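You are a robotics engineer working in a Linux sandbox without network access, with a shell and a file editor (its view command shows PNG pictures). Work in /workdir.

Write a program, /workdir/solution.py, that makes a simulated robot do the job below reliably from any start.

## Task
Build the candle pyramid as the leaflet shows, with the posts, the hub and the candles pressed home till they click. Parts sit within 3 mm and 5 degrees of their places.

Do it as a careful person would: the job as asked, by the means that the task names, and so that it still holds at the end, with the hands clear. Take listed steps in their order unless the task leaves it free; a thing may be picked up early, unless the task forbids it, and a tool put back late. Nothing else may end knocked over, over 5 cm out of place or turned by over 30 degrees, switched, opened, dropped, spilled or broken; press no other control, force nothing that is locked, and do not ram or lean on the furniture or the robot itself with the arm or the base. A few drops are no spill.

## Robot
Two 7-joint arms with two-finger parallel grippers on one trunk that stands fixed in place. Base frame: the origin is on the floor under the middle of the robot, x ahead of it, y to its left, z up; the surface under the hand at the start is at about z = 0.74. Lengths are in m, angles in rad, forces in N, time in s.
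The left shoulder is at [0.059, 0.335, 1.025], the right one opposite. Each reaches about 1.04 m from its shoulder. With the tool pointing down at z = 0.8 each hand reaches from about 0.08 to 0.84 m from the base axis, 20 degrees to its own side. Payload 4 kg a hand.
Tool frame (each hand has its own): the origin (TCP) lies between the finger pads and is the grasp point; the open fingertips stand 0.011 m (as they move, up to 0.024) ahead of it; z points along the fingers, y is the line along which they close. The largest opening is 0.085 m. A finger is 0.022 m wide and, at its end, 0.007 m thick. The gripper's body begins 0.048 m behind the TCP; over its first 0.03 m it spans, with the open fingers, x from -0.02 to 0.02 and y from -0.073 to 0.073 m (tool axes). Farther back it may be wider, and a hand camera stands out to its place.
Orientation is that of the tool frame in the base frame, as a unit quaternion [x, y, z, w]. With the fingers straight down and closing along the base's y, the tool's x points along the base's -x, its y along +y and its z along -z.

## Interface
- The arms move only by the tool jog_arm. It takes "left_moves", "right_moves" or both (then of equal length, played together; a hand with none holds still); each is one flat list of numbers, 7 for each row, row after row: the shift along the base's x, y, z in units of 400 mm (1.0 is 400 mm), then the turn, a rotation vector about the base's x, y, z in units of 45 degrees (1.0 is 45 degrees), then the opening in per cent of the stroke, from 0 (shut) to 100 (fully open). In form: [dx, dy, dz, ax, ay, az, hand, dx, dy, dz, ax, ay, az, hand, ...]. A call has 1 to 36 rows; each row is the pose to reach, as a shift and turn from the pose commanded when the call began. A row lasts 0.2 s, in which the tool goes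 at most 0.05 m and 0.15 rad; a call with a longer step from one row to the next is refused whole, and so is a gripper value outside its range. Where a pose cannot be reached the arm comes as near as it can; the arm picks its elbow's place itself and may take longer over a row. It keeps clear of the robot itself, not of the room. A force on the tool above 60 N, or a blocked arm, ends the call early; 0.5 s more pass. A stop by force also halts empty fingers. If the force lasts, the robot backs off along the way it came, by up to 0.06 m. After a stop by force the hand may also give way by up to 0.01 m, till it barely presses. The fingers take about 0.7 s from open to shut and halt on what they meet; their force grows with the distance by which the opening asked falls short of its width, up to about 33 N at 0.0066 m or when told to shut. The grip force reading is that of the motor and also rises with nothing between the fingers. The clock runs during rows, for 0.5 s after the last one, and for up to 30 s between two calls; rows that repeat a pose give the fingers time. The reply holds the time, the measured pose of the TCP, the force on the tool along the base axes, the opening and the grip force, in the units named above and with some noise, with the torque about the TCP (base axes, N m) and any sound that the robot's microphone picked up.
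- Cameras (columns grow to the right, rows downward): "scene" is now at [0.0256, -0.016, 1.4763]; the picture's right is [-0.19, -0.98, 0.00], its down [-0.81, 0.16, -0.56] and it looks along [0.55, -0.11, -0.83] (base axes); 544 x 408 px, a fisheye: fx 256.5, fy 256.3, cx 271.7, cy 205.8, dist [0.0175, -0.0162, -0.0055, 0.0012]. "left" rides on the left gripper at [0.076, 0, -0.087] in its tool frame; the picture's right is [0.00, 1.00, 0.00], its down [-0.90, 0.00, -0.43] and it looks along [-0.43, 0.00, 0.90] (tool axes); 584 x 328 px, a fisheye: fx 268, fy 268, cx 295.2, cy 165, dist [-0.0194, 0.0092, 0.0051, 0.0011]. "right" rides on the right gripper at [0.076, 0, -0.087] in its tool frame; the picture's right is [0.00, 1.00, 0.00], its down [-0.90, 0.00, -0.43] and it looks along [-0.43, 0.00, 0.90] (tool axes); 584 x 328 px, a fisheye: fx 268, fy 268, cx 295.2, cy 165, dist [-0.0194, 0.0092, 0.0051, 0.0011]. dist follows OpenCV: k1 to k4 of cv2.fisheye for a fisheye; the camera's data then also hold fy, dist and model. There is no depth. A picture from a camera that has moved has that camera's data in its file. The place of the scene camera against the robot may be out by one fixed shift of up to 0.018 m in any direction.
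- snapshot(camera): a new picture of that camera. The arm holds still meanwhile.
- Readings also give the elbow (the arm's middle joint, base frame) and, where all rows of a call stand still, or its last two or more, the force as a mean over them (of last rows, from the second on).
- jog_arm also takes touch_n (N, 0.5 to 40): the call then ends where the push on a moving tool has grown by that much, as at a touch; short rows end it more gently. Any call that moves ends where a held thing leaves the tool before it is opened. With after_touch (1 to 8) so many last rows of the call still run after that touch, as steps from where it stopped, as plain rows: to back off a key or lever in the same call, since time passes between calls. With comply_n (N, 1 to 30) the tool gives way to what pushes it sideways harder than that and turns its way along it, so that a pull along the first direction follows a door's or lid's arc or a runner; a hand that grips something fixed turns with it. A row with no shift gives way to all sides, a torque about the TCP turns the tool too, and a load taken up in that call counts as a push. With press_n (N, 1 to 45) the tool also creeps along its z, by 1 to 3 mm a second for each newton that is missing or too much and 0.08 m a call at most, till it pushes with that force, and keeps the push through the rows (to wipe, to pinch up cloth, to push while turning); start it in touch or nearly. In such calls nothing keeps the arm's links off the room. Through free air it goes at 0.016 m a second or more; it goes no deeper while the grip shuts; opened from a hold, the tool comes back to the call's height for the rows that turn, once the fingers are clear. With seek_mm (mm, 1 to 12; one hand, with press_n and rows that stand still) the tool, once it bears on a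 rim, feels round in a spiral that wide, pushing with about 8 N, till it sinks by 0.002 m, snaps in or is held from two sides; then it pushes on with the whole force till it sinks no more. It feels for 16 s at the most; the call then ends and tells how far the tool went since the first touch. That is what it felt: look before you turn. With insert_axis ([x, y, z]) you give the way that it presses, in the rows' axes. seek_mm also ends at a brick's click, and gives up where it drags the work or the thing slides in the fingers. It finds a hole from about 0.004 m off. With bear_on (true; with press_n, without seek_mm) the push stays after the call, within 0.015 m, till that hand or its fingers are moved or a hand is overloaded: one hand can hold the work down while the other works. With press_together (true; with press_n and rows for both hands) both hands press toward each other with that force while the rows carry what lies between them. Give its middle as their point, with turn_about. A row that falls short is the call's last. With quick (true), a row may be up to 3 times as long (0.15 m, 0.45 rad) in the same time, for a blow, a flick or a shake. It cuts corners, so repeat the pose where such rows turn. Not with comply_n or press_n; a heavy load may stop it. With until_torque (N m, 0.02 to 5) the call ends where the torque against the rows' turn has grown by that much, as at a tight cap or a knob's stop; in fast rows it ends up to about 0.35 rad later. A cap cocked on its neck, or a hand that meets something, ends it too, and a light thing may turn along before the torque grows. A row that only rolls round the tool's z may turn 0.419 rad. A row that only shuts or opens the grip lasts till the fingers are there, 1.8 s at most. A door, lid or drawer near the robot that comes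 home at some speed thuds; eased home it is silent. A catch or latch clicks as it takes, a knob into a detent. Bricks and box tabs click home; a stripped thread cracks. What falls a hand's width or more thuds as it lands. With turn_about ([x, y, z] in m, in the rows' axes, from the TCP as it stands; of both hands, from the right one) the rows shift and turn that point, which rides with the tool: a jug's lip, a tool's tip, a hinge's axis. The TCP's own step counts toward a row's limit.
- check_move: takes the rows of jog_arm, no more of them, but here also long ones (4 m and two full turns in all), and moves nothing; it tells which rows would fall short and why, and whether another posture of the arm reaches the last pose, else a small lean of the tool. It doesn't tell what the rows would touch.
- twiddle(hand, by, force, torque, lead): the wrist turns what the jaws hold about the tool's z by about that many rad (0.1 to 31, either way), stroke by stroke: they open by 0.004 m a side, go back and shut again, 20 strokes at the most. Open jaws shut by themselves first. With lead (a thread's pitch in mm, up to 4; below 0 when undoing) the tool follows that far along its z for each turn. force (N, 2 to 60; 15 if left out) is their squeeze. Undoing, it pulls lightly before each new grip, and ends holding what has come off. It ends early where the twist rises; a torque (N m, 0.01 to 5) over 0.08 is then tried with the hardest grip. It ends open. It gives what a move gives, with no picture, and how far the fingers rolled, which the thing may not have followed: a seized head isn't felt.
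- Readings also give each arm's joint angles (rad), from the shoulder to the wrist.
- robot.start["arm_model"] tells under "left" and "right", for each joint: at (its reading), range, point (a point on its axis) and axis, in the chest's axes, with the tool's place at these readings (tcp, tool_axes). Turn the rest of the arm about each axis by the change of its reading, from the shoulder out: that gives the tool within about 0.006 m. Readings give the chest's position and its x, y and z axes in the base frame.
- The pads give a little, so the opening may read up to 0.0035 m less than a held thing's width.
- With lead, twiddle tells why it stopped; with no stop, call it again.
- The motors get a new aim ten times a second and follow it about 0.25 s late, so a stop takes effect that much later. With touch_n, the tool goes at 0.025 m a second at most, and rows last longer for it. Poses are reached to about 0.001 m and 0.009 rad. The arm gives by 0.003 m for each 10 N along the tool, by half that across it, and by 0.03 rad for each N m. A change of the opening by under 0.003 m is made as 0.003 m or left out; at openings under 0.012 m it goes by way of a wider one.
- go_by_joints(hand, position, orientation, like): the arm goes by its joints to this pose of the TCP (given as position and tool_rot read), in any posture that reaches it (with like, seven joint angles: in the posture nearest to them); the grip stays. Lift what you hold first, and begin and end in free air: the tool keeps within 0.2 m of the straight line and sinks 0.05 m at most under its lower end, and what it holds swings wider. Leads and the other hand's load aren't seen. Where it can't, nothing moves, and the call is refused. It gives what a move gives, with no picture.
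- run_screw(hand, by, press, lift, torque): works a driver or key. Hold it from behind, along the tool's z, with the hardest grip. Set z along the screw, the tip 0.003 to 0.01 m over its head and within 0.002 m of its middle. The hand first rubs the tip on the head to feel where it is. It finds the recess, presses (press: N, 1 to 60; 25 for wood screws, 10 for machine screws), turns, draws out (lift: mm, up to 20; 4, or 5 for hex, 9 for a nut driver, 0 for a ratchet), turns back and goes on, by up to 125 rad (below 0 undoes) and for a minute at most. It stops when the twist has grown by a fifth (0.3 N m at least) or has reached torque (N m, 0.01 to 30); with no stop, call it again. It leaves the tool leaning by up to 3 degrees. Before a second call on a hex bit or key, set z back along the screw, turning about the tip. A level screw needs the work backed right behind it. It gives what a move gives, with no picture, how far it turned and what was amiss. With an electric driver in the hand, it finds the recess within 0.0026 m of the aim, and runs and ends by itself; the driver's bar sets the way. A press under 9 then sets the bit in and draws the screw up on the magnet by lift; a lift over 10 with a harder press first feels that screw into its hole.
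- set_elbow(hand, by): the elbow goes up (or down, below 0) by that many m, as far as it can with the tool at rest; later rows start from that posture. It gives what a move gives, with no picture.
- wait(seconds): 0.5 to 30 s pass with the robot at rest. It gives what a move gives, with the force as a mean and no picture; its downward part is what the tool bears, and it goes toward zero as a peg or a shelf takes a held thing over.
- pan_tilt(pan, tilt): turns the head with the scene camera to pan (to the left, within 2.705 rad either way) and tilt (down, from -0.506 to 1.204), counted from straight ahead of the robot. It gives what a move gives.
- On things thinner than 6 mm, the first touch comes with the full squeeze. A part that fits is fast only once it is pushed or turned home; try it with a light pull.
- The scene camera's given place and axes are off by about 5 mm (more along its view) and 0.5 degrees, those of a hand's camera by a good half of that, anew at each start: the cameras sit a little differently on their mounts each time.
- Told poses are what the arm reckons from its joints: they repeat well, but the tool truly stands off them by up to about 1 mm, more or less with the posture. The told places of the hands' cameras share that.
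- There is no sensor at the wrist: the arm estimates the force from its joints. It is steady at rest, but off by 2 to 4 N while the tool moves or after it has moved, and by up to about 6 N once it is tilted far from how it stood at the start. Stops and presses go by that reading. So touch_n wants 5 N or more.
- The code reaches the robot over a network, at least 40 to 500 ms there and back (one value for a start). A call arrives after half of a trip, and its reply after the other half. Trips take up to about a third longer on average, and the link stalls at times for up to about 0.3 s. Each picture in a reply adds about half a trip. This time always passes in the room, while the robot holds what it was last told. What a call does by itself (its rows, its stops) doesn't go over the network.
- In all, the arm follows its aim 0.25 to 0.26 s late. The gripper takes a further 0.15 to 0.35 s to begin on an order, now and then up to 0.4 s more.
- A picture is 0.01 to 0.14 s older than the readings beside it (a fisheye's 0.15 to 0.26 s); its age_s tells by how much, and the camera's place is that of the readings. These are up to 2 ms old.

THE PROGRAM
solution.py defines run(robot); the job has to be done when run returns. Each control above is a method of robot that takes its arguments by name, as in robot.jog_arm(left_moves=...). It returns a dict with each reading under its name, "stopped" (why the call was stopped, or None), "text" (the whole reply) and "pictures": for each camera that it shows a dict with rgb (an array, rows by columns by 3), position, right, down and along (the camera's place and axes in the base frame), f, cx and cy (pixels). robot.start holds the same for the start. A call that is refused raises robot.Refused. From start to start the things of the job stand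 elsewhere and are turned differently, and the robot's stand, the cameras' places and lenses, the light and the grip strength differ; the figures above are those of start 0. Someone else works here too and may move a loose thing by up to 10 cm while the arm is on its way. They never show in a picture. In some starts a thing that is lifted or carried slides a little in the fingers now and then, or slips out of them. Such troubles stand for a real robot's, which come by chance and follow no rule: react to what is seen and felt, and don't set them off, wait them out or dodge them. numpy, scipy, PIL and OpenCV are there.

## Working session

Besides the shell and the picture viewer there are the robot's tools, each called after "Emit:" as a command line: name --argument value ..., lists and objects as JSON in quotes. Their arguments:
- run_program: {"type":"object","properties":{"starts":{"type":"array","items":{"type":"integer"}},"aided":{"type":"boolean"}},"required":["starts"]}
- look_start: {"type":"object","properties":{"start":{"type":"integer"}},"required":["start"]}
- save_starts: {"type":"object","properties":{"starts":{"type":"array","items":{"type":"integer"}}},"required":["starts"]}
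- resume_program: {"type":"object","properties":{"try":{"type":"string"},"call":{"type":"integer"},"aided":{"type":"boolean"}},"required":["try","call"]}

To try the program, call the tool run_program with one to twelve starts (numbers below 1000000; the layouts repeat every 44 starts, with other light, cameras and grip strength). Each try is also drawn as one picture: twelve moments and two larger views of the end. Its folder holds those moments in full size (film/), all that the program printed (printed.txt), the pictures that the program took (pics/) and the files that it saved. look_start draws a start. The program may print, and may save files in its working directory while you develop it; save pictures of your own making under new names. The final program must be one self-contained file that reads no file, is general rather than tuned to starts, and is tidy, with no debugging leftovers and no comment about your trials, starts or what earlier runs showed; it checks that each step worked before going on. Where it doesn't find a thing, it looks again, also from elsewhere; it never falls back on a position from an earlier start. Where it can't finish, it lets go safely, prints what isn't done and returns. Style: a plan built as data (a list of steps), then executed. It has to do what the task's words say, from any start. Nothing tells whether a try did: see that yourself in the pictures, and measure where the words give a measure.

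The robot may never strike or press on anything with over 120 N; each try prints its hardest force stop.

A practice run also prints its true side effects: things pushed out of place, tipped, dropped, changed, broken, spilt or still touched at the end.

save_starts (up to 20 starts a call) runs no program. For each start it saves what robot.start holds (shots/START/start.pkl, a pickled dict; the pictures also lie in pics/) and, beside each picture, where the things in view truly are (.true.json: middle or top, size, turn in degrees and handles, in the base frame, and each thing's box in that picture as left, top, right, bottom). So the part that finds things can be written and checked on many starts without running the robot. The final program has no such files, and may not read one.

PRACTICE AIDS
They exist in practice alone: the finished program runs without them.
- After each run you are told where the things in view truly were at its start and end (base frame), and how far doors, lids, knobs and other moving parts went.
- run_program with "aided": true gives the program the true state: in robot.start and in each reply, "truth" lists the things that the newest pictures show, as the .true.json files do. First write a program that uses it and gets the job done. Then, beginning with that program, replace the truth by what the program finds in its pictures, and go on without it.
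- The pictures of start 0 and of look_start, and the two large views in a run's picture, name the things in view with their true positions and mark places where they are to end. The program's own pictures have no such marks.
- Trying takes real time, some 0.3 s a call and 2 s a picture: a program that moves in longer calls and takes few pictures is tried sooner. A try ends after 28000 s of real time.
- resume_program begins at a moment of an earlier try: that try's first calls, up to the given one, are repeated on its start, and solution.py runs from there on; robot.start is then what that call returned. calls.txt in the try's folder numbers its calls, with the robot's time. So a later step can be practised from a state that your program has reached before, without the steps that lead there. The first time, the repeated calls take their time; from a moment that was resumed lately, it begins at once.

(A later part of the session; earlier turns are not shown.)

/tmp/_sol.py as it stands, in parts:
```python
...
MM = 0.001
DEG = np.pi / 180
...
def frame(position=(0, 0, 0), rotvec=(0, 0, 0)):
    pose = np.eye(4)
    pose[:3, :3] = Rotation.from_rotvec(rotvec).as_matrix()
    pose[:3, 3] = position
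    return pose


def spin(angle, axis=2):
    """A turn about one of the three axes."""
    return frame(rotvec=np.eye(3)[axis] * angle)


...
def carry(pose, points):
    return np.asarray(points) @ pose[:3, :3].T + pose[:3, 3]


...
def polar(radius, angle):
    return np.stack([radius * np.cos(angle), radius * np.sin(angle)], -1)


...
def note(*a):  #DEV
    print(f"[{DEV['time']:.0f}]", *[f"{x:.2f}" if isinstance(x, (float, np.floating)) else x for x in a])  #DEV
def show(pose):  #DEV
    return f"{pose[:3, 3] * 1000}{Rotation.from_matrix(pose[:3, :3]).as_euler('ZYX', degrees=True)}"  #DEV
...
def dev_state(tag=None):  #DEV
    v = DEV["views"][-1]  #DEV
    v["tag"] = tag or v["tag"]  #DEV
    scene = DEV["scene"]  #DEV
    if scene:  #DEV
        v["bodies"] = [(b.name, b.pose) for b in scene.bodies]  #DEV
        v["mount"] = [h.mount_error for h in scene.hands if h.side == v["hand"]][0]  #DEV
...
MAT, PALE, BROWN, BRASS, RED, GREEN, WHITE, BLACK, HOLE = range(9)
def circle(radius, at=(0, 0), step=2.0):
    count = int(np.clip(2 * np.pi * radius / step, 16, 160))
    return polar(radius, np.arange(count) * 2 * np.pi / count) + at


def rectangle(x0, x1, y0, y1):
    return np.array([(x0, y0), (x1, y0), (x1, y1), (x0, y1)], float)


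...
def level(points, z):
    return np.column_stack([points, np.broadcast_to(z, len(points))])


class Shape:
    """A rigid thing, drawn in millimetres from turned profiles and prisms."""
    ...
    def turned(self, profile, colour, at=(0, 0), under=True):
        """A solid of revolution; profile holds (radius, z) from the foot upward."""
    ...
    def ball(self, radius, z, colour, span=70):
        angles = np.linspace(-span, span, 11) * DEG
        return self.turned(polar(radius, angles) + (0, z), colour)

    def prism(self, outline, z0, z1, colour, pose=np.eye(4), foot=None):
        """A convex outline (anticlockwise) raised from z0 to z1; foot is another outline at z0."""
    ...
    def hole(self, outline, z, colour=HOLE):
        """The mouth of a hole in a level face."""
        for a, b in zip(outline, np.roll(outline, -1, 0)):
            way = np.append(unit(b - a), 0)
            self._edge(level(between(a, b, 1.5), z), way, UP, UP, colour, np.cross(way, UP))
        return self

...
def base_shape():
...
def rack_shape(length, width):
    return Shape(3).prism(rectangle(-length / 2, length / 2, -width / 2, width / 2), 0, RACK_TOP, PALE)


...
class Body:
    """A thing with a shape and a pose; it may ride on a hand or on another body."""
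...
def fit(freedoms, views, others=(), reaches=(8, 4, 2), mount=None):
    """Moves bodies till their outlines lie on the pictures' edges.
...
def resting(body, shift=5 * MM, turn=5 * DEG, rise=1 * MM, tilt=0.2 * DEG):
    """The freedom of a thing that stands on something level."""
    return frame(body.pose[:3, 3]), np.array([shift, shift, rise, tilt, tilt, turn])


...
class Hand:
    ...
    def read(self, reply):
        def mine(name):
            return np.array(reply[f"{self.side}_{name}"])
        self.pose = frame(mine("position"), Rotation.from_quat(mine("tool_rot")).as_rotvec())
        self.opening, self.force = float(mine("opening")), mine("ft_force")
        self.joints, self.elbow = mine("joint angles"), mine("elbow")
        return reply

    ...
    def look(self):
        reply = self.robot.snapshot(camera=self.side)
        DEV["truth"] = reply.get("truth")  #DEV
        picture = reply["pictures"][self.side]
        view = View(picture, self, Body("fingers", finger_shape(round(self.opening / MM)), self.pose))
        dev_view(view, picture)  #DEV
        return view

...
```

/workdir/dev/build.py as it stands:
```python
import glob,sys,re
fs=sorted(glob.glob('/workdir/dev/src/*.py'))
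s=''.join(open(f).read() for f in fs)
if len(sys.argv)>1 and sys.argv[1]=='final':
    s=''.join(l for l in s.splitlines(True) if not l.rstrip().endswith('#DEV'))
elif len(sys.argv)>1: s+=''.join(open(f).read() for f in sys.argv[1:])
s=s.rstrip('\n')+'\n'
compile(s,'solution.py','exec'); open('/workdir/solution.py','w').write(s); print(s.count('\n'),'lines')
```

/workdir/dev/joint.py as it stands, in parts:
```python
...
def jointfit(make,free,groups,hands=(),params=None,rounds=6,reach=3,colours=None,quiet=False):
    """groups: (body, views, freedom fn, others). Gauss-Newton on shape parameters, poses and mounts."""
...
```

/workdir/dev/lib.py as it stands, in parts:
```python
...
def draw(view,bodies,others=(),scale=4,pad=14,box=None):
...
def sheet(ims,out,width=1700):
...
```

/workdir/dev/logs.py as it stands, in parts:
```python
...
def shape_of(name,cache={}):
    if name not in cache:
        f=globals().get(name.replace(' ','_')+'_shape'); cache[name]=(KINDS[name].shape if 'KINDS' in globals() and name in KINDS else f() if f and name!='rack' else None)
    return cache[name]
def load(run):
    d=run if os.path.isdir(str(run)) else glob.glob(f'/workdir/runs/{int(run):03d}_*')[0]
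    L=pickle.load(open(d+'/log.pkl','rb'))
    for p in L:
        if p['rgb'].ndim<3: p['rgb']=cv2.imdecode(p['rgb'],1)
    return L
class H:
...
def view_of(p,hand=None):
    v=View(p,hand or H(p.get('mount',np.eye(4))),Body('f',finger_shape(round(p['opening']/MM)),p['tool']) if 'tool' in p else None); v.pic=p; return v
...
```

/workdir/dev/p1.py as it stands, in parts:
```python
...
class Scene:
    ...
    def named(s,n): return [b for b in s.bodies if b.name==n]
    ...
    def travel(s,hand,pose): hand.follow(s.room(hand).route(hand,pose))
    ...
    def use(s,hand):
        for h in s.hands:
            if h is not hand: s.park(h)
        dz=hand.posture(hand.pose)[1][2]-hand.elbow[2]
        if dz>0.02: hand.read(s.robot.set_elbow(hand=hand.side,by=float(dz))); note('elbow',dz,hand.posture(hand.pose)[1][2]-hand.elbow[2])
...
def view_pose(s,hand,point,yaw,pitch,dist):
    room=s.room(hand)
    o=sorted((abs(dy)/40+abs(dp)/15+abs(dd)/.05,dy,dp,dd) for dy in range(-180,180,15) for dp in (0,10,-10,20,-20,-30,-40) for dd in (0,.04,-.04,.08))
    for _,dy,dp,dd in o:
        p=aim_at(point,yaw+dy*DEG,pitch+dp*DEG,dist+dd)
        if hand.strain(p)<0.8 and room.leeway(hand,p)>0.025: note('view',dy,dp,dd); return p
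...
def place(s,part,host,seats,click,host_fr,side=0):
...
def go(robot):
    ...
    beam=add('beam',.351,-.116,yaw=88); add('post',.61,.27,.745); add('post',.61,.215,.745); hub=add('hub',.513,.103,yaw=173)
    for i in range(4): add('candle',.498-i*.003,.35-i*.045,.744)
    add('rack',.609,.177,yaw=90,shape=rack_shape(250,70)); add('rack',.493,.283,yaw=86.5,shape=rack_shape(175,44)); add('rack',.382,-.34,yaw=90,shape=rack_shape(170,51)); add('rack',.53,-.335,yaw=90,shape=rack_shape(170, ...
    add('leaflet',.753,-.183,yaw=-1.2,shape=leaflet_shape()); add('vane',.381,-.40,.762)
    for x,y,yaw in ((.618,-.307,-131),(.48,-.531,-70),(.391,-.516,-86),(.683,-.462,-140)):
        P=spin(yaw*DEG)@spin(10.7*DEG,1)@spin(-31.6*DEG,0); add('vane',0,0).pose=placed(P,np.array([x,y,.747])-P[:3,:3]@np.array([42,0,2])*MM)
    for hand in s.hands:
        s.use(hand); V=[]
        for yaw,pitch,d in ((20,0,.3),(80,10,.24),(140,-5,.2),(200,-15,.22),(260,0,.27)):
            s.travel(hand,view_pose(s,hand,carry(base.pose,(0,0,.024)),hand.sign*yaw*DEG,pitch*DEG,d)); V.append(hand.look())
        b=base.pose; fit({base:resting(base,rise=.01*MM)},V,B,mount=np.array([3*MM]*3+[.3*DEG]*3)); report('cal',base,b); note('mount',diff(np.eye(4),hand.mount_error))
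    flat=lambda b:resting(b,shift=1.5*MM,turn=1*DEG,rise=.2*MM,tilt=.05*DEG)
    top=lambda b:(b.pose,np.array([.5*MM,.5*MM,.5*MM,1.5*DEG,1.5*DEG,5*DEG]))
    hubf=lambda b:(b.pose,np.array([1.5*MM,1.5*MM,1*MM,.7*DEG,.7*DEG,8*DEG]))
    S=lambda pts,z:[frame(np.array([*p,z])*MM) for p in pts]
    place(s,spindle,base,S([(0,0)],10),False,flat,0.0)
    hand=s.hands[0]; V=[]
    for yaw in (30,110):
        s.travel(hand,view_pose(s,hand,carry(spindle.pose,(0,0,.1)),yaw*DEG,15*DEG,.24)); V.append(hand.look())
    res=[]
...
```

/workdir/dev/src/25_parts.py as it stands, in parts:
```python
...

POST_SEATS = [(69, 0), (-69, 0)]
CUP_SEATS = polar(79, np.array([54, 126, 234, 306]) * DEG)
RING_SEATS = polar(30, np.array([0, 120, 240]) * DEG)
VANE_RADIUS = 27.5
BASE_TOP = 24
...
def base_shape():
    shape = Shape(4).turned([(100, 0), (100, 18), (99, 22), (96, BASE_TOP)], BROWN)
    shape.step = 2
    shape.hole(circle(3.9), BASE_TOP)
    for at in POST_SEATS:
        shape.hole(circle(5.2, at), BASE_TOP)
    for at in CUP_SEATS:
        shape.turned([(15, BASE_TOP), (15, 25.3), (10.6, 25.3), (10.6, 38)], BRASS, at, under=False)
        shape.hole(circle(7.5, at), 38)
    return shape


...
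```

```bash
cd /workdir/dev; python3 - <<'E'
p='src/25_parts.py'; s=open(p).read()
s=s.replace("[(69, 0), (-69, 0)]","[(68, 0), (-68, 0)]").replace("polar(79,","polar(78,")
s=s.replace("[(100, 0), (100, 18), (99, 22), (96, BASE_TOP)]","[(100, 0), (100, 16.5), (98.3, 20.5), (95.5, 23), (92, BASE_TOP)]")
s=s.replace("circle(5.2, at)","circle(5.1, at)").replace("[(15, BASE_TOP), (15, 25.3), (10.6, 25.3), (10.6, 38)]","[(14.5, BASE_TOP), (14.5, 26.5), (10.6, 26.5), (10.6, 37.5)]").replace("circle(7.5, at), 38","circle(7.3, at), 37.5")
s=s.replace("RING_SEATS = polar(30, np.array([0, 120, 240]) * DEG)","RING_SEATS = polar(30, np.array([30, 150, 270]) * DEG)")
open(p,'w').write(s)
s=open('p1.py').read()
i=s.index("    flat=lambda b")
t=s[:i].replace("for yaw,pitch,d in ((20,0,.3),(80,10,.24),(140,-5,.2),(200,-15,.22),(260,0,.27)):","for yaw,pitch,d in ((20,0,.34),(80,-10,.24),(140,-25,.2),(200,-35,.22),(260,-10,.27),(50,25,.17),(40,-10,.17)):")+'''    L,R=s.hands
    def shots(hand,b,z,V):
        s.use(hand)
        for yaw,pitch,d in V:
            p=view_pose(s,hand,carry(b.pose,(0,0,z*MM)),yaw*DEG,pitch*DEG,d)
            try: s.travel(hand,p); hand.look(); dev_state(b.name)
            except Trouble as e: note('T',e)
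    N=lambda n,i=0:s.named(n)[i]
    shots(R,beam,6,((-40,0,.16),(-90,10,.16),(-180,0,.16),(-100,35,.16)))
    shots(R,N('vane',1),5,((-131,0,.15),(-220,10,.15),(-40,10,.15),(-300,-10,.15),(-60,35,.15)))
    shots(R,N('vane',0),5,((-30,0,.15),(-90,30,.15),(-180,10,.15),(-270,30,.15)))
    shots(L,N('snowman'),30,((30,0,.17),(30,35,.16),(290,35,.16),(200,10,.16)))
    shots(L,N('tree',1),30,((30,0,.17),(30,35,.16),(290,35,.16),(200,10,.16)))
    shots(L,hub,20,((30,0,.16),(30,30,.15),(290,30,.15),(180,-10,.15)))
    shots(L,N('candle'),40,((30,0,.18),(30,35,.16),(270,35,.16),(180,10,.18)))
    shots(L,N('post'),90,((30,25,.22),(270,35,.2),(320,35,.2),(180,0,.25)))
    shots(L,spindle,60,((30,10,.25),(320,20,.2),(290,30,.18),(30,30,.22)))
    flat=lambda b:resting(b,shift=1.5*MM,turn=1*DEG,rise=.2*MM,tilt=.05*DEG)
    place(s,spindle,base,[frame((0,0,.008))],False,flat,0.0)
    shots(R,spindle,30,((-30,15,.17),(-90,20,.16),(-300,30,.16),(-180,-5,.2),(-320,40,.2)))
    shots(R,spindle,130,((-30,40,.2),(-300,40,.2)))
'''
open('p2.py','w').write(t)
E
python3 build.py p2.py; python3 mock.py 0 2>&1 | grep -v " mv " | grep -E "view|T |Error|Trouble|line" | tr '\n' ' ' | cut -c1-1500
```

```text
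972 lines
[4] view 0 10 0 [8] view 15 0 0 [13] view 0 0 0 [17] view 0 0 0 [22] view 0 20 0 [26] view -15 0 0 [37] view 30 0 0 [47] view 0 0 0 [52] view 0 0 0 [56] view 15 0 0 [60] view 0 0 0 [65] view 0 0 0 [70] view 0 0 0 [79] view 0 0 0 [83] view 0 0 0 [86] view 0 0 0 [90] view 0 0 0 [95] view 15 0 0 [101] view 0 0 0 [106] view 0 0 0 [111] view 0 0 0 [119] view -15 0 0 [131] view -15 0 0 [142] view -15 0 0 [147] view 0 -10 0 [151] view 0 0 0 [156] view 0 0 0 [172] view 0 0 0 [177] view 0 0 0 [180] view -15 0 0 [193] view 0 0 0 [198] view 0 0 0 [206] view 0 0 0 [209] view -30 0 0 [221] view 0 0 0 [226] view 0 0 0 [234] view 0 -10 0 [237] view 0 -10 0 [248] view 0 0 0 [255] view 15 0 0 [262] view 45 0 0 [266] view 0 0 0 [277] view 0 0 0 [283] view -15 0 0 [292] view 0 0 0 [304] view 0 0 0 [309] view 0 0 0 [316] view 0 0 0 [324] view -15 0 0 [337] view 0 0 0 [340] view -15 0 0 [399] view 0 10 0.04 [403] view 0 10 0.04 [408] view 0 10 0 [421] view 0 0 0.08 [428] view 0 0 0 [437] view 0 0 0 [451] view 0 0 0 
```

Emit:
run_program --starts '[0]'

```text
start 0: the program crashed; ended at 393 s after 153 calls; force stops 0; side effects: none; picture: runs/010_start0/film.png
truly, at the start (base frame, m): pyramid base middle [0.598, -0.113, 0.759], turned -82.0 degrees; stage spindle middle [0.772, 0.177, 0.841], turned -163.0 degrees; snowman middle [0.412, 0.009, 0.771], turned -18.0 degrees; fir tree middle [0.424, 0.243, 0.77], turned 26.0 degrees; fir tree middle [0.382, 0.122, 0.77], turned -101.0 degrees; cross beam middle [0.351, -0.116, 0.746], turned 88.0 degrees; wooden vane middle [0.411, -0.267, 0.759], turned 114.0 degrees; wooden vane middle [0.391, -0.516, 0.747], turned -86.0 degrees; wooden vane middle [0.423, -0.4, 0.764], turned 0.0 degrees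; wooden vane middle [0.48, -0.531, 0.747], turned -70.0 degrees; wooden vane middle [0.618, -0.307, 0.747], turned -131.0 degrees; wooden vane middle [0.683, -0.462, 0.747], turned -140.0 degrees; turned post middle [0.61, 0.27, 0.827], turned -90.0 degrees; turned post middle [0.61, 0.215, 0.827], turned -90.0 degrees; vane hub middle [0.513, 0.103, 0.758], turned 173.0 degrees; red candle middle [0.498, 0.35, 0.781], turned -94.0 degrees
truly, at the end (base frame, m): pyramid base middle [0.598, -0.113, 0.759], turned -82.0 degrees; stage spindle middle [0.598, -0.113, 0.849], turned 157.0 degrees; snowman middle [0.412, 0.009, 0.771], turned -18.0 degrees; fir tree middle [0.424, 0.243, 0.77], turned 26.0 degrees; fir tree middle [0.382, 0.122, 0.77], turned -101.0 degrees; cross beam middle [0.351, -0.116, 0.746], turned 88.0 degrees; wooden vane middle [0.411, -0.267, 0.759], turned 114.0 degrees; wooden vane middle [0.391, -0.516, 0.747], turned -86.0 degrees; wooden vane middle [0.423, -0.4, 0.764], turned 0.0 degrees; wooden vane middle [0.48, -0.531, 0.747], turned -70.0 degrees; wooden vane middle [0.618, -0.307, 0.747], turned -131.0 degrees; wooden vane middle [0.683, -0.462, 0.747], turned -140.0 degrees; turned post middle [0.61, 0.27, 0.827], turned -90.0 degrees; turned post middle [0.61, 0.215, 0.827], turned -90.0 degrees; vane hub middle [0.439, 0.156, 0.758], turned 173.0 degrees; red candle middle [0.498, 0.35, 0.781], turned -94.0 degrees
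] w 7.60 F [-1.6 -2.6  0.1]  
[383] host base [-1.3  1.3 -0.2][ 0.  -0.   0.2] sup 0.75 0.61 201 sd [0.2 0.2 0.2 0.  0.  0.2]
[383] held spindle [-0.8  1.9  0.9][ 0.2  0.3 -0.4] sup 0.69 0.35 441 sd [0.6 0.1 0.5 0.1 0.2 0.2]
[384]    mv l 3 [ 595.7 -113.3  945.9] err [-0.1 -0.8  0. ][ 0.  -0.1 -0. ] w 7.60 F [ 0.4 -1.2 -0.2]  
[384] host base [ 0.4 -0.5 -0. ][0.  0.  0.1] sup 0.82 0.69 210 sd [0.1 0.2 0.2 0.  0.  0.1]
[384] held spindle [-0.1 -0.5  0.1][-0.4 -0.  -0.2] sup 0.69 0.35 435 sd [0.5 0.1 0.4 0.1 0.2 0.2]
[386]    mv l 3 [ 596.1 -113.4  942.2] err [-0.2  0.3  0.4][0.1 0.3 0.1] w 7.60 F [ 0.5 -1.  -1.5]  
[387]    mv l 3 [ 596.8 -113.3  941.1] err [ 0.5  0.4 -0.7][ 0.1 -0.2 -0.1] w 7.60 F [-0.5 -1.4 -0.1]  
[390]    mv l 14 [ 596.2 -114.4  924.8] err [-0.1 -0.7 11. ][ 0.1 -0.2  0. ] w 7.60 F [-0.7 -0.7  0.6] {'touch_n': 6} stopped in row 13 (left hand): the force on the tool changed by as much as was asked; the commanded pose now lies on the row's line, as far along as the tool got stopped in row 13 (left hand): the force on the tool changed by as much as was asked; the commanded pose now lies on the row's line, as far along as the tool got
[390] TOUCH spindle [ 0.6 -0.3  3. ][ 0.1 -0.2  0. ]
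[391]    mv l 2 [ 596.5 -113.3  924.5] err [ 0.3  1.1 -0.3][0. 0. 0.] w 18.40 F [-0.5 -2.2 -1.1]  
[393]    mv l 5 [ 595.7 -113.4  984.4] err [-0.8 -0.1 -0.1][-0. -0. -0.] w 18.40 F [ 0.1 -0.3  0.2]  
Traceback (most recent call last):
  File "solution.py", line 935, in run
    try: go(robot)
         ~~^^^^^^^
  File "solution.py", line 970, in go
    place(s,spindle,base,[frame((0,0,.008))],False,flat,0.0)
    ~~~~~^^^^^^^^^^^^^^^^^^^^^^^^^^^^^^^^^^^^^^^^^^^^^^^^^^^
  File "solution.py", line 922, in place
    hand.glide(shifted(hand.pose,UP*0.06)); hand.look(); dev_state('after '+part.name); note('TRUTH',truth(part.name)[:3],'model',show(part.pose))
                                                                                                     ~~~~~^^^^^^^^^^^
  File "solution.py", line 861, in truth
    return [(t['centre'],t['yaw'],t['tilt'],t['foot_top_z']) for t in DEV['truth'] if NAMES.get(t['name'])==name]
                                                                      ~~~^^^^^^^^^
TypeError: 'NoneType' object is not iterable
```

```bash
cd /workdir/dev; python3 logs.py 10; grep -E "cal base|mount" ../runs/010_start0/printed.txt; python3 - <<'E'
import re,numpy as np
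np.set_printoptions(suppress=True,precision=1,linewidth=200)
e={'l':np.zeros(6),'r':np.zeros(6)}; out=[]; last={}
for l in open('../runs/009_start0/printed.txt'):
    m=re.search(r'mv (\w) (\d+) \[(.*?)\] err \[(.*?)\]\[(.*?)\]',l)
    if m:
        h=m[1]; p=np.fromstring(m[3],sep=' '); d=np.r_[np.fromstring(m[4],sep=' '),np.fromstring(m[5],sep=' ')]
        if 'stopped in' in l or 'press' in l: out.append(h+' touch'); continue
        e[h]=e[h]+d; out.append(f"{h} step{p-last.get(h,p)} d{d[:3]} cum{e[h]}"); last[h]=p
print('\n'.join(out[38:66]))
E
```

```text
[(0, 'l', ''), (1, 'l', ''), (2, 'l', ''), (3, 'l', ''), (4, 'l', ''), (5, 'l', ''), (6, 'l', 'cal base'), (7, 'r', ''), (8, 'r', ''), (9, 'r', ''), (10, 'r', ''), (11, 'r', ''), (12, 'r', ''), (13, 'r', 'cal base'), (14, 'r', 'beam'), (15, 'r', 'beam'), (16, 'r', 'beam'), (17, 'r', 'beam'), (18, 'r', 'vane'), (19, 'r', 'vane'), (20, 'r', 'vane'), (21, 'r', 'vane'), (22, 'r', 'vane'), (23, 'r', 'vane'), (24, 'r', 'vane'), (25, 'r', 'vane'), (26, 'r', 'vane'), (27, 'l', 'snowman'), (28, 'l', 'snowman'), (29, 'l', 'snowman'), (30, 'l', 'snowman'), (31, 'l', 'tree'), (32, 'l', 'tree'), (33, 'l', 'tree'), (34, 'l', 'tree'), (35, 'l', 'hub'), (36, 'l', 'hub'), (37, 'l', 'hub'), (38, 'l', 'hub'), (39, 'l', 'candle'), (40, 'l', 'candle'), (41, 'l', 'candle'), (42, 'l', 'candle'), (43, 'l', 'post'), (44, 'l', 'post'), (45, 'l', 'post'), (46, 'l', 'post'), (47, 'l', 'spindle'), (48, 'l', 'spindle'), (49, 'l', 'spindle'), (50, 'l', 'spindle'), (51, 'l', 'pre spindle'), (52, 'l', 'held spindle'), (53, 'l', 'held spindle'), (54, 'l', 'after spindle')]
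[41] cal base [0.3 1.  0. ][-0.  -0.1  0.6] sup 0.76 0.62 3213 sd [0.  0.  0.  0.1 0.  0.1]
[41] mount [ 4.6 -0.5  4. ][-0.1 -0.1 -0.1]
[84] cal base [-0.2 -0.8 -0. ][-0.1 -0.  -0.4] sup 0.76 0.62 3221 sd [0.  0.  0.  0.1 0.1 0.1]
[84] mount [-3.3 -2.9 -0.3][-0.1  0.1 -0.2]
r step[  0.5   0.7 -69.2] d[0.2 0.2 0.4] cum[ 0.2  0.   0.   0.  -0.6 -0.3]
r step[ 0.1 -0.4 -0.1] d[ 0.1 -0.4 -0.1] cum[ 0.3 -0.4 -0.1  0.3 -0.8 -0.3]
r step[-1.4  1.6  0.2] d[-0.4  0.4  0.5] cum[-0.1  0.   0.4 -0.1 -0.9 -0.3]
r step[ 0.  -0.1  0. ] d[ 0.  -0.1  0. ] cum[-0.1 -0.1  0.4  0.5 -1.  -0.3]
r step[-0.1  0.2 70. ] d[-0.1  0.2 -0. ] cum[-0.2  0.1  0.4  0.5 -1.  -0.3]
r step[-119.5  212.8  -61.4] d[ 0.4  0.2 -0.9] cum[ 0.2  0.3 -0.5  0.6 -1.3 -0.4]
r step[ -80.6  140.8 -105.6] d[-0.3 -0.8  0.5] cum[-0.1 -0.5  0.   0.4 -1.7 -0.6]
r step[  6.5   0.8 -12.8] d[ 0.5  0.2 -0.3] cum[ 0.4 -0.3 -0.3  0.4 -1.6 -0.6]
r step[ 19.4   0.  -34. ] d[-0.1  0.3  0.4] cum[ 0.3  0.   0.1  0.4 -1.5 -0.6]
r step[0.  0.1 0.2] d[0.  0.1 0.2] cum[ 0.3  0.1  0.3  0.4 -1.5 -0.6]
r step[ 0.3 -0.3 34.6] d[ 0.3 -0.3 -0.4] cum[ 0.6 -0.2 -0.1  0.4 -1.5 -0.6]
r step[  25.4 -209.9   80.3] d[-0.7  0.   0. ] cum[-0.1 -0.2 -0.1  0.6 -1.7 -0.4]
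r step[  81.8 -190.1  -11.9] d[1.  0.2 0.4] cum[ 0.9  0.   0.3  0.8 -1.6 -0.2]
r step[ 67.6  15.8 -41. ] d[-0.6  0.3 -0.1] cum[ 0.3  0.3  0.2  0.9 -1.6 -0.6]
r step[ 0.8 -0.4 -0.1] d[ 0.2 -0.1 -0.2] cum[ 0.5  0.2  0.   1.  -1.6 -0.6]
r step[ -1.8  -1.3 -14.4] d[-0.1 -0.  -0.3] cum[ 0.4  0.2 -0.3  1.1 -1.5 -0.4]
r step[ 0.3  0.6 -3.5] d[ 0.2 -0.1 -0. ] cum[ 0.6  0.1 -0.3  1.  -1.2 -0.5]
r step[-0.9  0.3  0. ] d[-0.7  0.2 -0. ] cum[-0.1  0.3 -0.3  0.7 -1.4 -0.6]
r touch
r step[ 0.5 -0.4 -5.2] d[-0.1 -0.1  0. ] cum[-0.2  0.2 -0.3  1.3 -1.5 -0.5]
r step[-0.2  0.5 59.8] d[-0.2  0.5 -0.2] cum[-0.4  0.7 -0.5  1.2 -1.6 -0.5]
r step[-94.3 114.   84.2] d[ 0.1 -0.8 -0. ] cum[-0.3 -0.1 -0.5  1.1 -1.8 -0.8]
r step[-133.6  163.3  -92.7] d[-0.1  0.5  0.1] cum[-0.4  0.4 -0.4  0.9 -1.9 -0.7]
r step[ -5.5   6.  -44.3] d[-0.1 -0.2 -0.3] cum[-0.5  0.2 -0.7  1.  -1.9 -0.7]
r step[  4.1  -4.2 -11.9] d[-0.3 -0.5  0.4] cum[-0.8 -0.3 -0.3  1.1 -1.9 -0.7]
r step[ 14.7 -13.3 -35.2] d[ 0.3  0.3 -0.2] cum[-0.5  0.  -0.5  1.1 -2.  -0.6]
r step[0.  0.1 0.3] d[0.  0.1 0.3] cum[-0.5  0.1 -0.2  1.2 -1.9 -0.7]
r step[ 0.   0.3 34.6] d[ 0.   0.3 -0.4] cum[-0.5  0.4 -0.6  0.7 -1.8 -0.7]
```

```bash
cd /workdir/dev; cat > t19.py <<'E'
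from joint import *
L=load(10); L9=load(9)
hl,hr=H(L[20-14]['mount'].copy()),H(L[14]['mount'].copy()); hl.mount_error=L[14]['mount']*0+L[30]['mount']
HH=lambda p:hl if p['hand']=='left' else hr
Vs=lambda idx,L=L:[view_of(L[i],HH(L[i])) for i in idx]
base=Body('base',base_shape(),frame((0.5978,-0.113,0.74),(0,0,97.8*DEG)))
flat=lambda b:resting(b,rise=.01*MM,tilt=.01*DEG)
jointfit(lambda:base_shape(),[],[(base,Vs(range(14))+Vs(range(10),L9),flat,[])],[hl,hr])
B=lambda n,x,y,z=.74,yaw=0:Body(n,shape_of(n),frame((x,y,z),(0,0,yaw*DEG)))
ims=[]
def do(make,b,idx,fr=flat,sc=3,free=None,n=2,**k):
    V=Vs(idx); b.shape=make(); fit({b:fr(b)},V,reaches=(8,4,2)); print(b.name); jointfit(make,free,[(b,V,fr,[])],**k); ims.extend(draw(v,[b],scale=sc,pad=8) for v in V[1:1+n])
def beam(l=85,w=13,h=12,r=4.4,px=68):
    s=Shape(3).prism(rectangle(-l,l,-w,w),0,h,BROWN)
    for at in [(px,0),(-px,0),(0,0)]: s.hole(circle(r,at),h)
    return s
do(beam,B('beam',.351,-.116,yaw=88),range(14,18),sc=2,n=1)
def snow(f0=8,fz=2,fr=10,fh=8,r1=11.5,z1=16.5,r2=9,z2=33.5,r3=6.7,z3=47,sr=6.5,s0=40,s1=43,br=8,b0=52.5,hr=5,top=63):
    s=Shape().turned([(f0,0),(fr,fz),(fr,fh)],PALE); s.ball(r1,z1,WHITE).ball(r2,z2,WHITE).ball(r3,z3,WHITE,55); s.turned([(sr,s0),(sr,s1)],RED)
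    return s.turned([(br,b0),(br,b0+1.5),(hr,b0+1.5),(hr,top)],BLACK)
do(snow,B('snowman',.412,.009),range(27,31))
def tree(f0=8,fz=2,fr=10,fh=8,a=12,a2=6,z1=21.5,b=10,b2=5,z2=35,c=8,c2=4,z3=48,d=6,top=60):
    return Shape().turned([(f0,0),(fr,fz),(fr,fh)],PALE).turned([(a,fh),(a2,z1),(b,z1),(b2,z2),(c,z2),(c2,z3),(d,z3),(.5,top)],GREEN)
do(tree,B('tree',.382,.122),range(31,35))
def hub(R=38,h=20,k=8,k1=31,k2=5,z2=35,top=36,vr=27.5,w=3.5):
    s=Shape().turned([(R,0),(R,h)],BROWN).turned([(k,h),(k,k1),(k2,z2),(1,top)],BRASS,under=False); m=level(rectangle(vr-w,vr+w,-w,w),0)
    for i in range(6): s.hole(carry(spin(i*60*DEG),m)[:,:2],h)
    return s
t=[i for i in range(35,39)]; 
for xy in ((.513,.103),(.439,.156)):
    b=B('hub',*xy,yaw=173); 
    for i in t: fit({b:flat(b)},Vs([i])); print(xy,i,b.support,show(b.pose)); b=B('hub',*xy,yaw=173)
sheet(ims+[L[i]['rgb'][...,::-1] for i in (35,36)],'../v/a.png')
pickle.dump((hl.mount_error,hr.mount_error),open('m0.pkl','wb'))
E
python3 t19.py
```

```text
 | w 0.59 rms 0.51
  mount [ 5.03 -0.67  3.9 ][-0.16 -0.15  0.31]
  mount [-3.24 -3.34 -0.39][-0.2   0.08 -0.15]
  pose [ 597.8  -112.35  740.01][97.99  0.01 -0.01]
beam
l=85.41(0.11), w=13.17(0.03), h=11.40(0.07), r=4.63(0.05), px=68.40(0.10) | w 0.71 rms 0.32
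  pose [ 350.63 -116.04  739.99][87.72  0.   -0.  ]
snowman
f0=8.91(0.27), fz=1.77(0.56), fr=10.11(0.14), fh=8.28(0.31), r1=11.44(0.07), z1=17.73(0.17), r2=9.04(0.08), z2=34.21(0.25), r3=6.99(0.12), z3=47.39(0.37), sr=6.56(0.14), s0=40.00(3.00), s1=44.26(0.27), br=8.35(0.08), b0=52.81(0.11), hr=4.87(0.09), top=63.23(0.15) | w 0.55 rms 0.41
  pose [411.96  10.02 740.  ][ 0. -0. -0.]
tree
f0=8.46(0.27), fz=2.71(0.98), fr=10.46(0.43), fh=8.50(0.21), a=11.90(0.11), a2=5.70(0.74), z1=21.44(0.21), b=10.48(0.11), b2=5.06(0.46), z2=34.00(0.21), c=8.15(0.12), c2=4.33(0.30), z3=47.10(0.18), d=6.19(0.11), top=60.78(0.44) | w 0.54 rms 0.48
  pose [382.39 123.34 740.  ][ 0. -0. -0.]
(0.513, 0.103) 35 0.07935707148212115 [513.67  99.72 740.  ][173.38  -0.     0.  ]
(0.513, 0.103) 36 0.11716904886571744 [514.47 105.32 740.  ][172.51   0.    -0.  ]
(0.513, 0.103) 37 0.06414472062288734 [515.01  99.33 740.  ][171.03   0.     0.  ]
(0.513, 0.103) 38 0.03886945519863285 [515.59 109.94 740.  ][173.  -0.  -0.]
(0.439, 0.156) 35 0.6024309533042229 [438.15 155.35 740.  ][173.46  -0.    -0.  ]
(0.439, 0.156) 36 0.5792482581952065 [437.8 155.2 740. ][173.5  -0.    0. ]
(0.439, 0.156) 37 0.5556422070690092 [438.96 156.89 740.  ][173.43  -0.     0.  ]
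(0.439, 0.156) 38 0.6541986881352752 [440.25 155.83 740.  ][173.29   0.    -0.  ]
```

View /workdir/v/a.png

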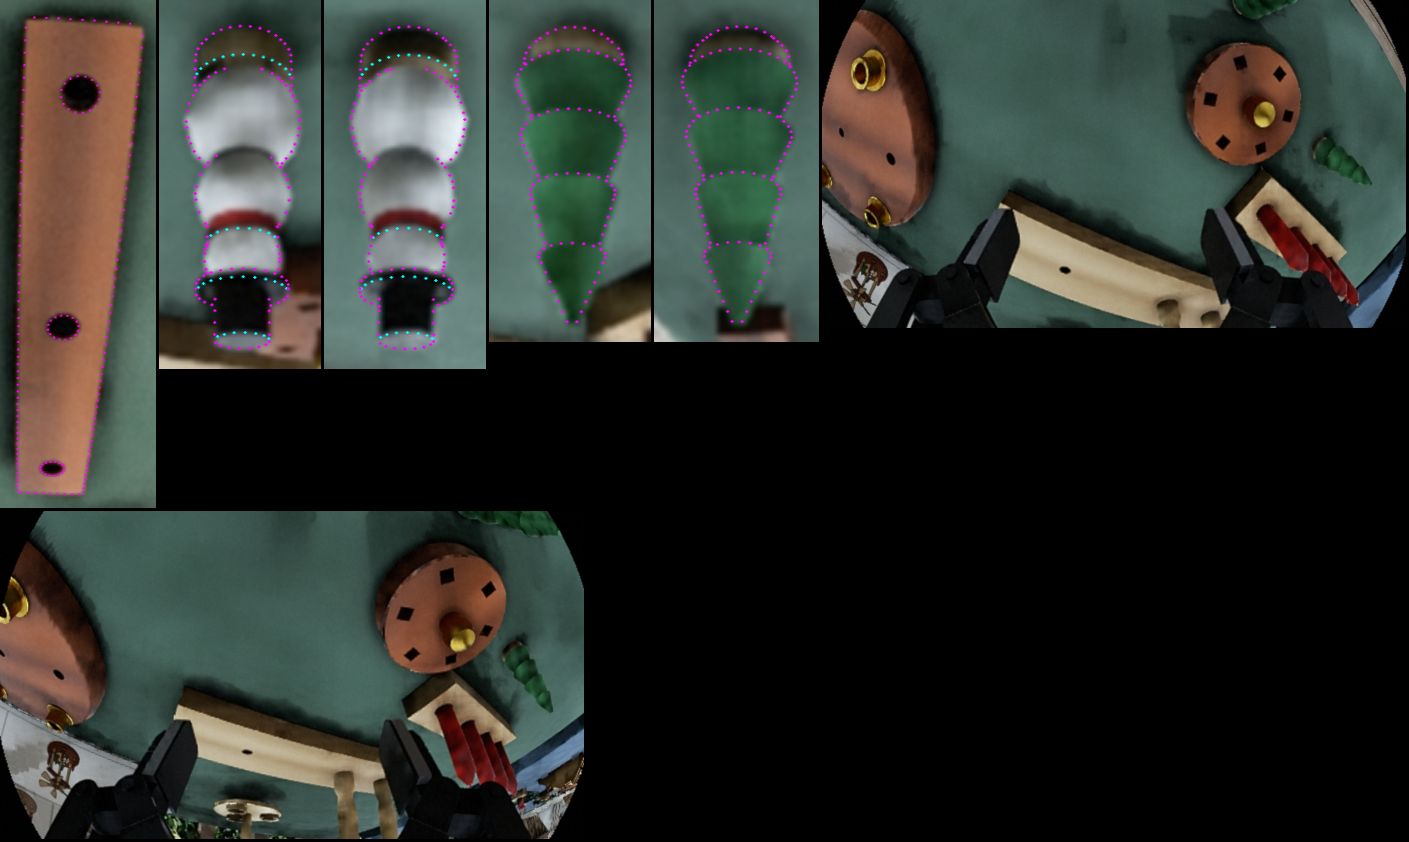

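```bash
cd /workdir/dev; cat > t20.py <<'E'
from joint import *
L=load(10); L9=load(9); L6=load(6); L7=load(7)
hl,hr=map(H,pickle.load(open('m0.pkl','rb')))
HH=lambda p:hl if p['hand']=='left' else hr
Vs=lambda idx,L=L:[view_of(L[i],HH(L[i])) for i in idx]
flat=lambda b:resting(b,rise=.01*MM,tilt=.01*DEG)
B=lambda n,x,y,z=.74,yaw=0:Body(n,shape_of(n),frame((x,y,z),(0,0,yaw*DEG)))
ims=[]
def do(make,gs,sc=3,free=None,**k):
    G=[]
    for b,V,fr,oth,n in gs:
        b.shape=make(); fit({b:fr(b)},V,oth,reaches=(6,4,2)); G.append((b,V,fr,oth))
    print(b.name); par=jointfit(make,free,G,rounds=8,**k)
    for b,V,fr,oth,n in gs: ims.extend(draw(V[i],[b],oth,scale=sc,pad=8) for i in n)
def hub(R=38,h=18,ch=1.5,k=8,k1=31,k2=5,z2=35,top=36,vr=27.5,w=3.5):
    s=Shape().turned([(R,0),(R,h-ch),(R-ch,h)],BROWN).turned([(k,h),(k,k1),(k2,z2),(1,top)],BRASS,under=False); m=level(rectangle(vr-w,vr+w,-w,w),0)
    for i in range(6): s.hole(carry(spin(i*60*DEG),m)[:,:2],h)
    return s
do(hub,[(B('hub',.439,.156,yaw=173),Vs(range(35,39)),flat,[],[1,2]),(B('hub',.513,.103,yaw=173),Vs([14],L7)+Vs([30],L9),flat,[],[])])
def candle(r=7,z=66,r2=1.5,top=74): return Shape().turned([(5.3,0),(r,2),(r,z),(r2,top)],RED)
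rack=Body('r',rack_shape(175,44),frame((.493,.283,.74),(0,0,86.5*DEG))); rack2=Body('r',rack_shape(250,70),frame((.61,.175,.74),(0,0,90*DEG)))
tl=lambda b:resting(b,rise=.01*MM,tilt=1*DEG,turn=1e-5)
do(candle,[(B('candle',.498,.35,.744),Vs(range(39,43)),tl,[rack],[1,2])])
def post(a=10,z1=30,b=7,z2=36,c=9.5,z3=52,d=7,z4=125,e=10,z5=130,z6=149,f=4,z7=160,g=1.5,top=165):
    return Shape().turned([(3.5,0),(5,1.5),(5,13),(a,13),(a,z1),(b,z2),(c,z3),(d,z4),(e,z5),(e,z6),(f,z6),(f,z7),(g,top)],PALE)
do(post,[(B('post',.61,.27,.7445),Vs(range(43,47)),tl,[rack2],[1,2])],sc=2.2)
def sp(R=47,z0=16,z1=22,w=6.5,z2=118,w2=4.5,z3=123,b=4,z4=188,p=2.5,z5=200,top=203,rr=30,ro=13.5,ri=10.5,rh=29):
    s=Shape().turned([(1.5,0),(3.5,3),(3.5,z0)],BRASS).turned([(R,z0),(R,z1)],PALE).turned([(w,z1),(w,z2),(w2,z3)],PALE,under=False).turned([(b,z3),(b,z4),(p,z4+1),(p,z5),(1,top)],BRASS,under=False)
    for at in polar(rr,np.array([30,150,270])*DEG): s.turned([(ro,z1),(ro,rh)],PALE,at,under=False).hole(circle(ri,at),rh,PALE)
    return s
tl=lambda b:resting(b,rise=.01*MM,tilt=1*DEG)
do(sp,[(B('spindle',.772,.177,yaw=-163),Vs(range(47,52)),tl,[],[2,3]),(B('spindle',.5978,-.1125,.7478,yaw=157),Vs([54]),tl,[],[0]),(B('spindle',.5978,-.1125,.7478,yaw=115),Vs([16],L9),tl,[],[0])],sc=2.5)
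sheet(ims,'../v/a.png')
E
python3 t20.py
```

```text
hub
R=37.49(0.05), h=18.57(0.07), ch=0.43(0.13), k=7.02(0.06), k1=33.40(0.13), k2=5.00(3.00), z2=35.00(3.00), top=36.00(3.00), vr=27.98(0.04), w=3.63(0.03) | w 0.67 rms 0.44
  pose [438.24 156.31 740.01][173.51  -0.    -0.  ]
  pose [513.2  102.43 740.  ][172.39  -0.     0.  ]
candle
r=6.83(0.05), z=65.22(0.41), r2=1.86(0.16), top=74.09(0.15) | w 0.62 rms 0.5
  pose [498.51 351.22 744.  ][-0.   -0.4   0.31]
post
a=10.11(0.19), z1=29.35(1.13), b=6.79(0.35), z2=36.43(1.53), c=9.39(0.11), z3=52.34(1.45), d=7.24(0.11), z4=126.98(0.78), e=10.05(0.09), z5=132.93(0.70), z6=148.68(0.11), f=4.01(0.13), z7=161.53(0.58), g=1.54(0.44), top=165.62(0.23) | w 0.59 rms 0.49
  pose [609.32 271.02 744.5 ][ 0.    0.11 -0.03]
spindle
R=46.57(0.05), z0=20.12(0.18), z1=26.00(0.11), w=6.53(0.04), z2=120.11(0.47), w2=3.78(0.86), z3=124.55(0.96), b=3.71(0.04), z4=190.81(0.44), p=2.77(0.14), z5=198.52(0.88), top=202.95(0.87), rr=31.04(0.05), ro=13.83(0.05), ri=10.73(0.06), rh=31.96(0.08) | w 0.6 rms 0.43
  pose [771.75 178.17 740.01][-163.42   -0.12    0.1 ]
  pose [ 598.1  -111.66  747.79][157.28   0.02   0.08]
  pose [ 597.81 -112.7   747.8 ][114.94  -0.54   0.15]
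```

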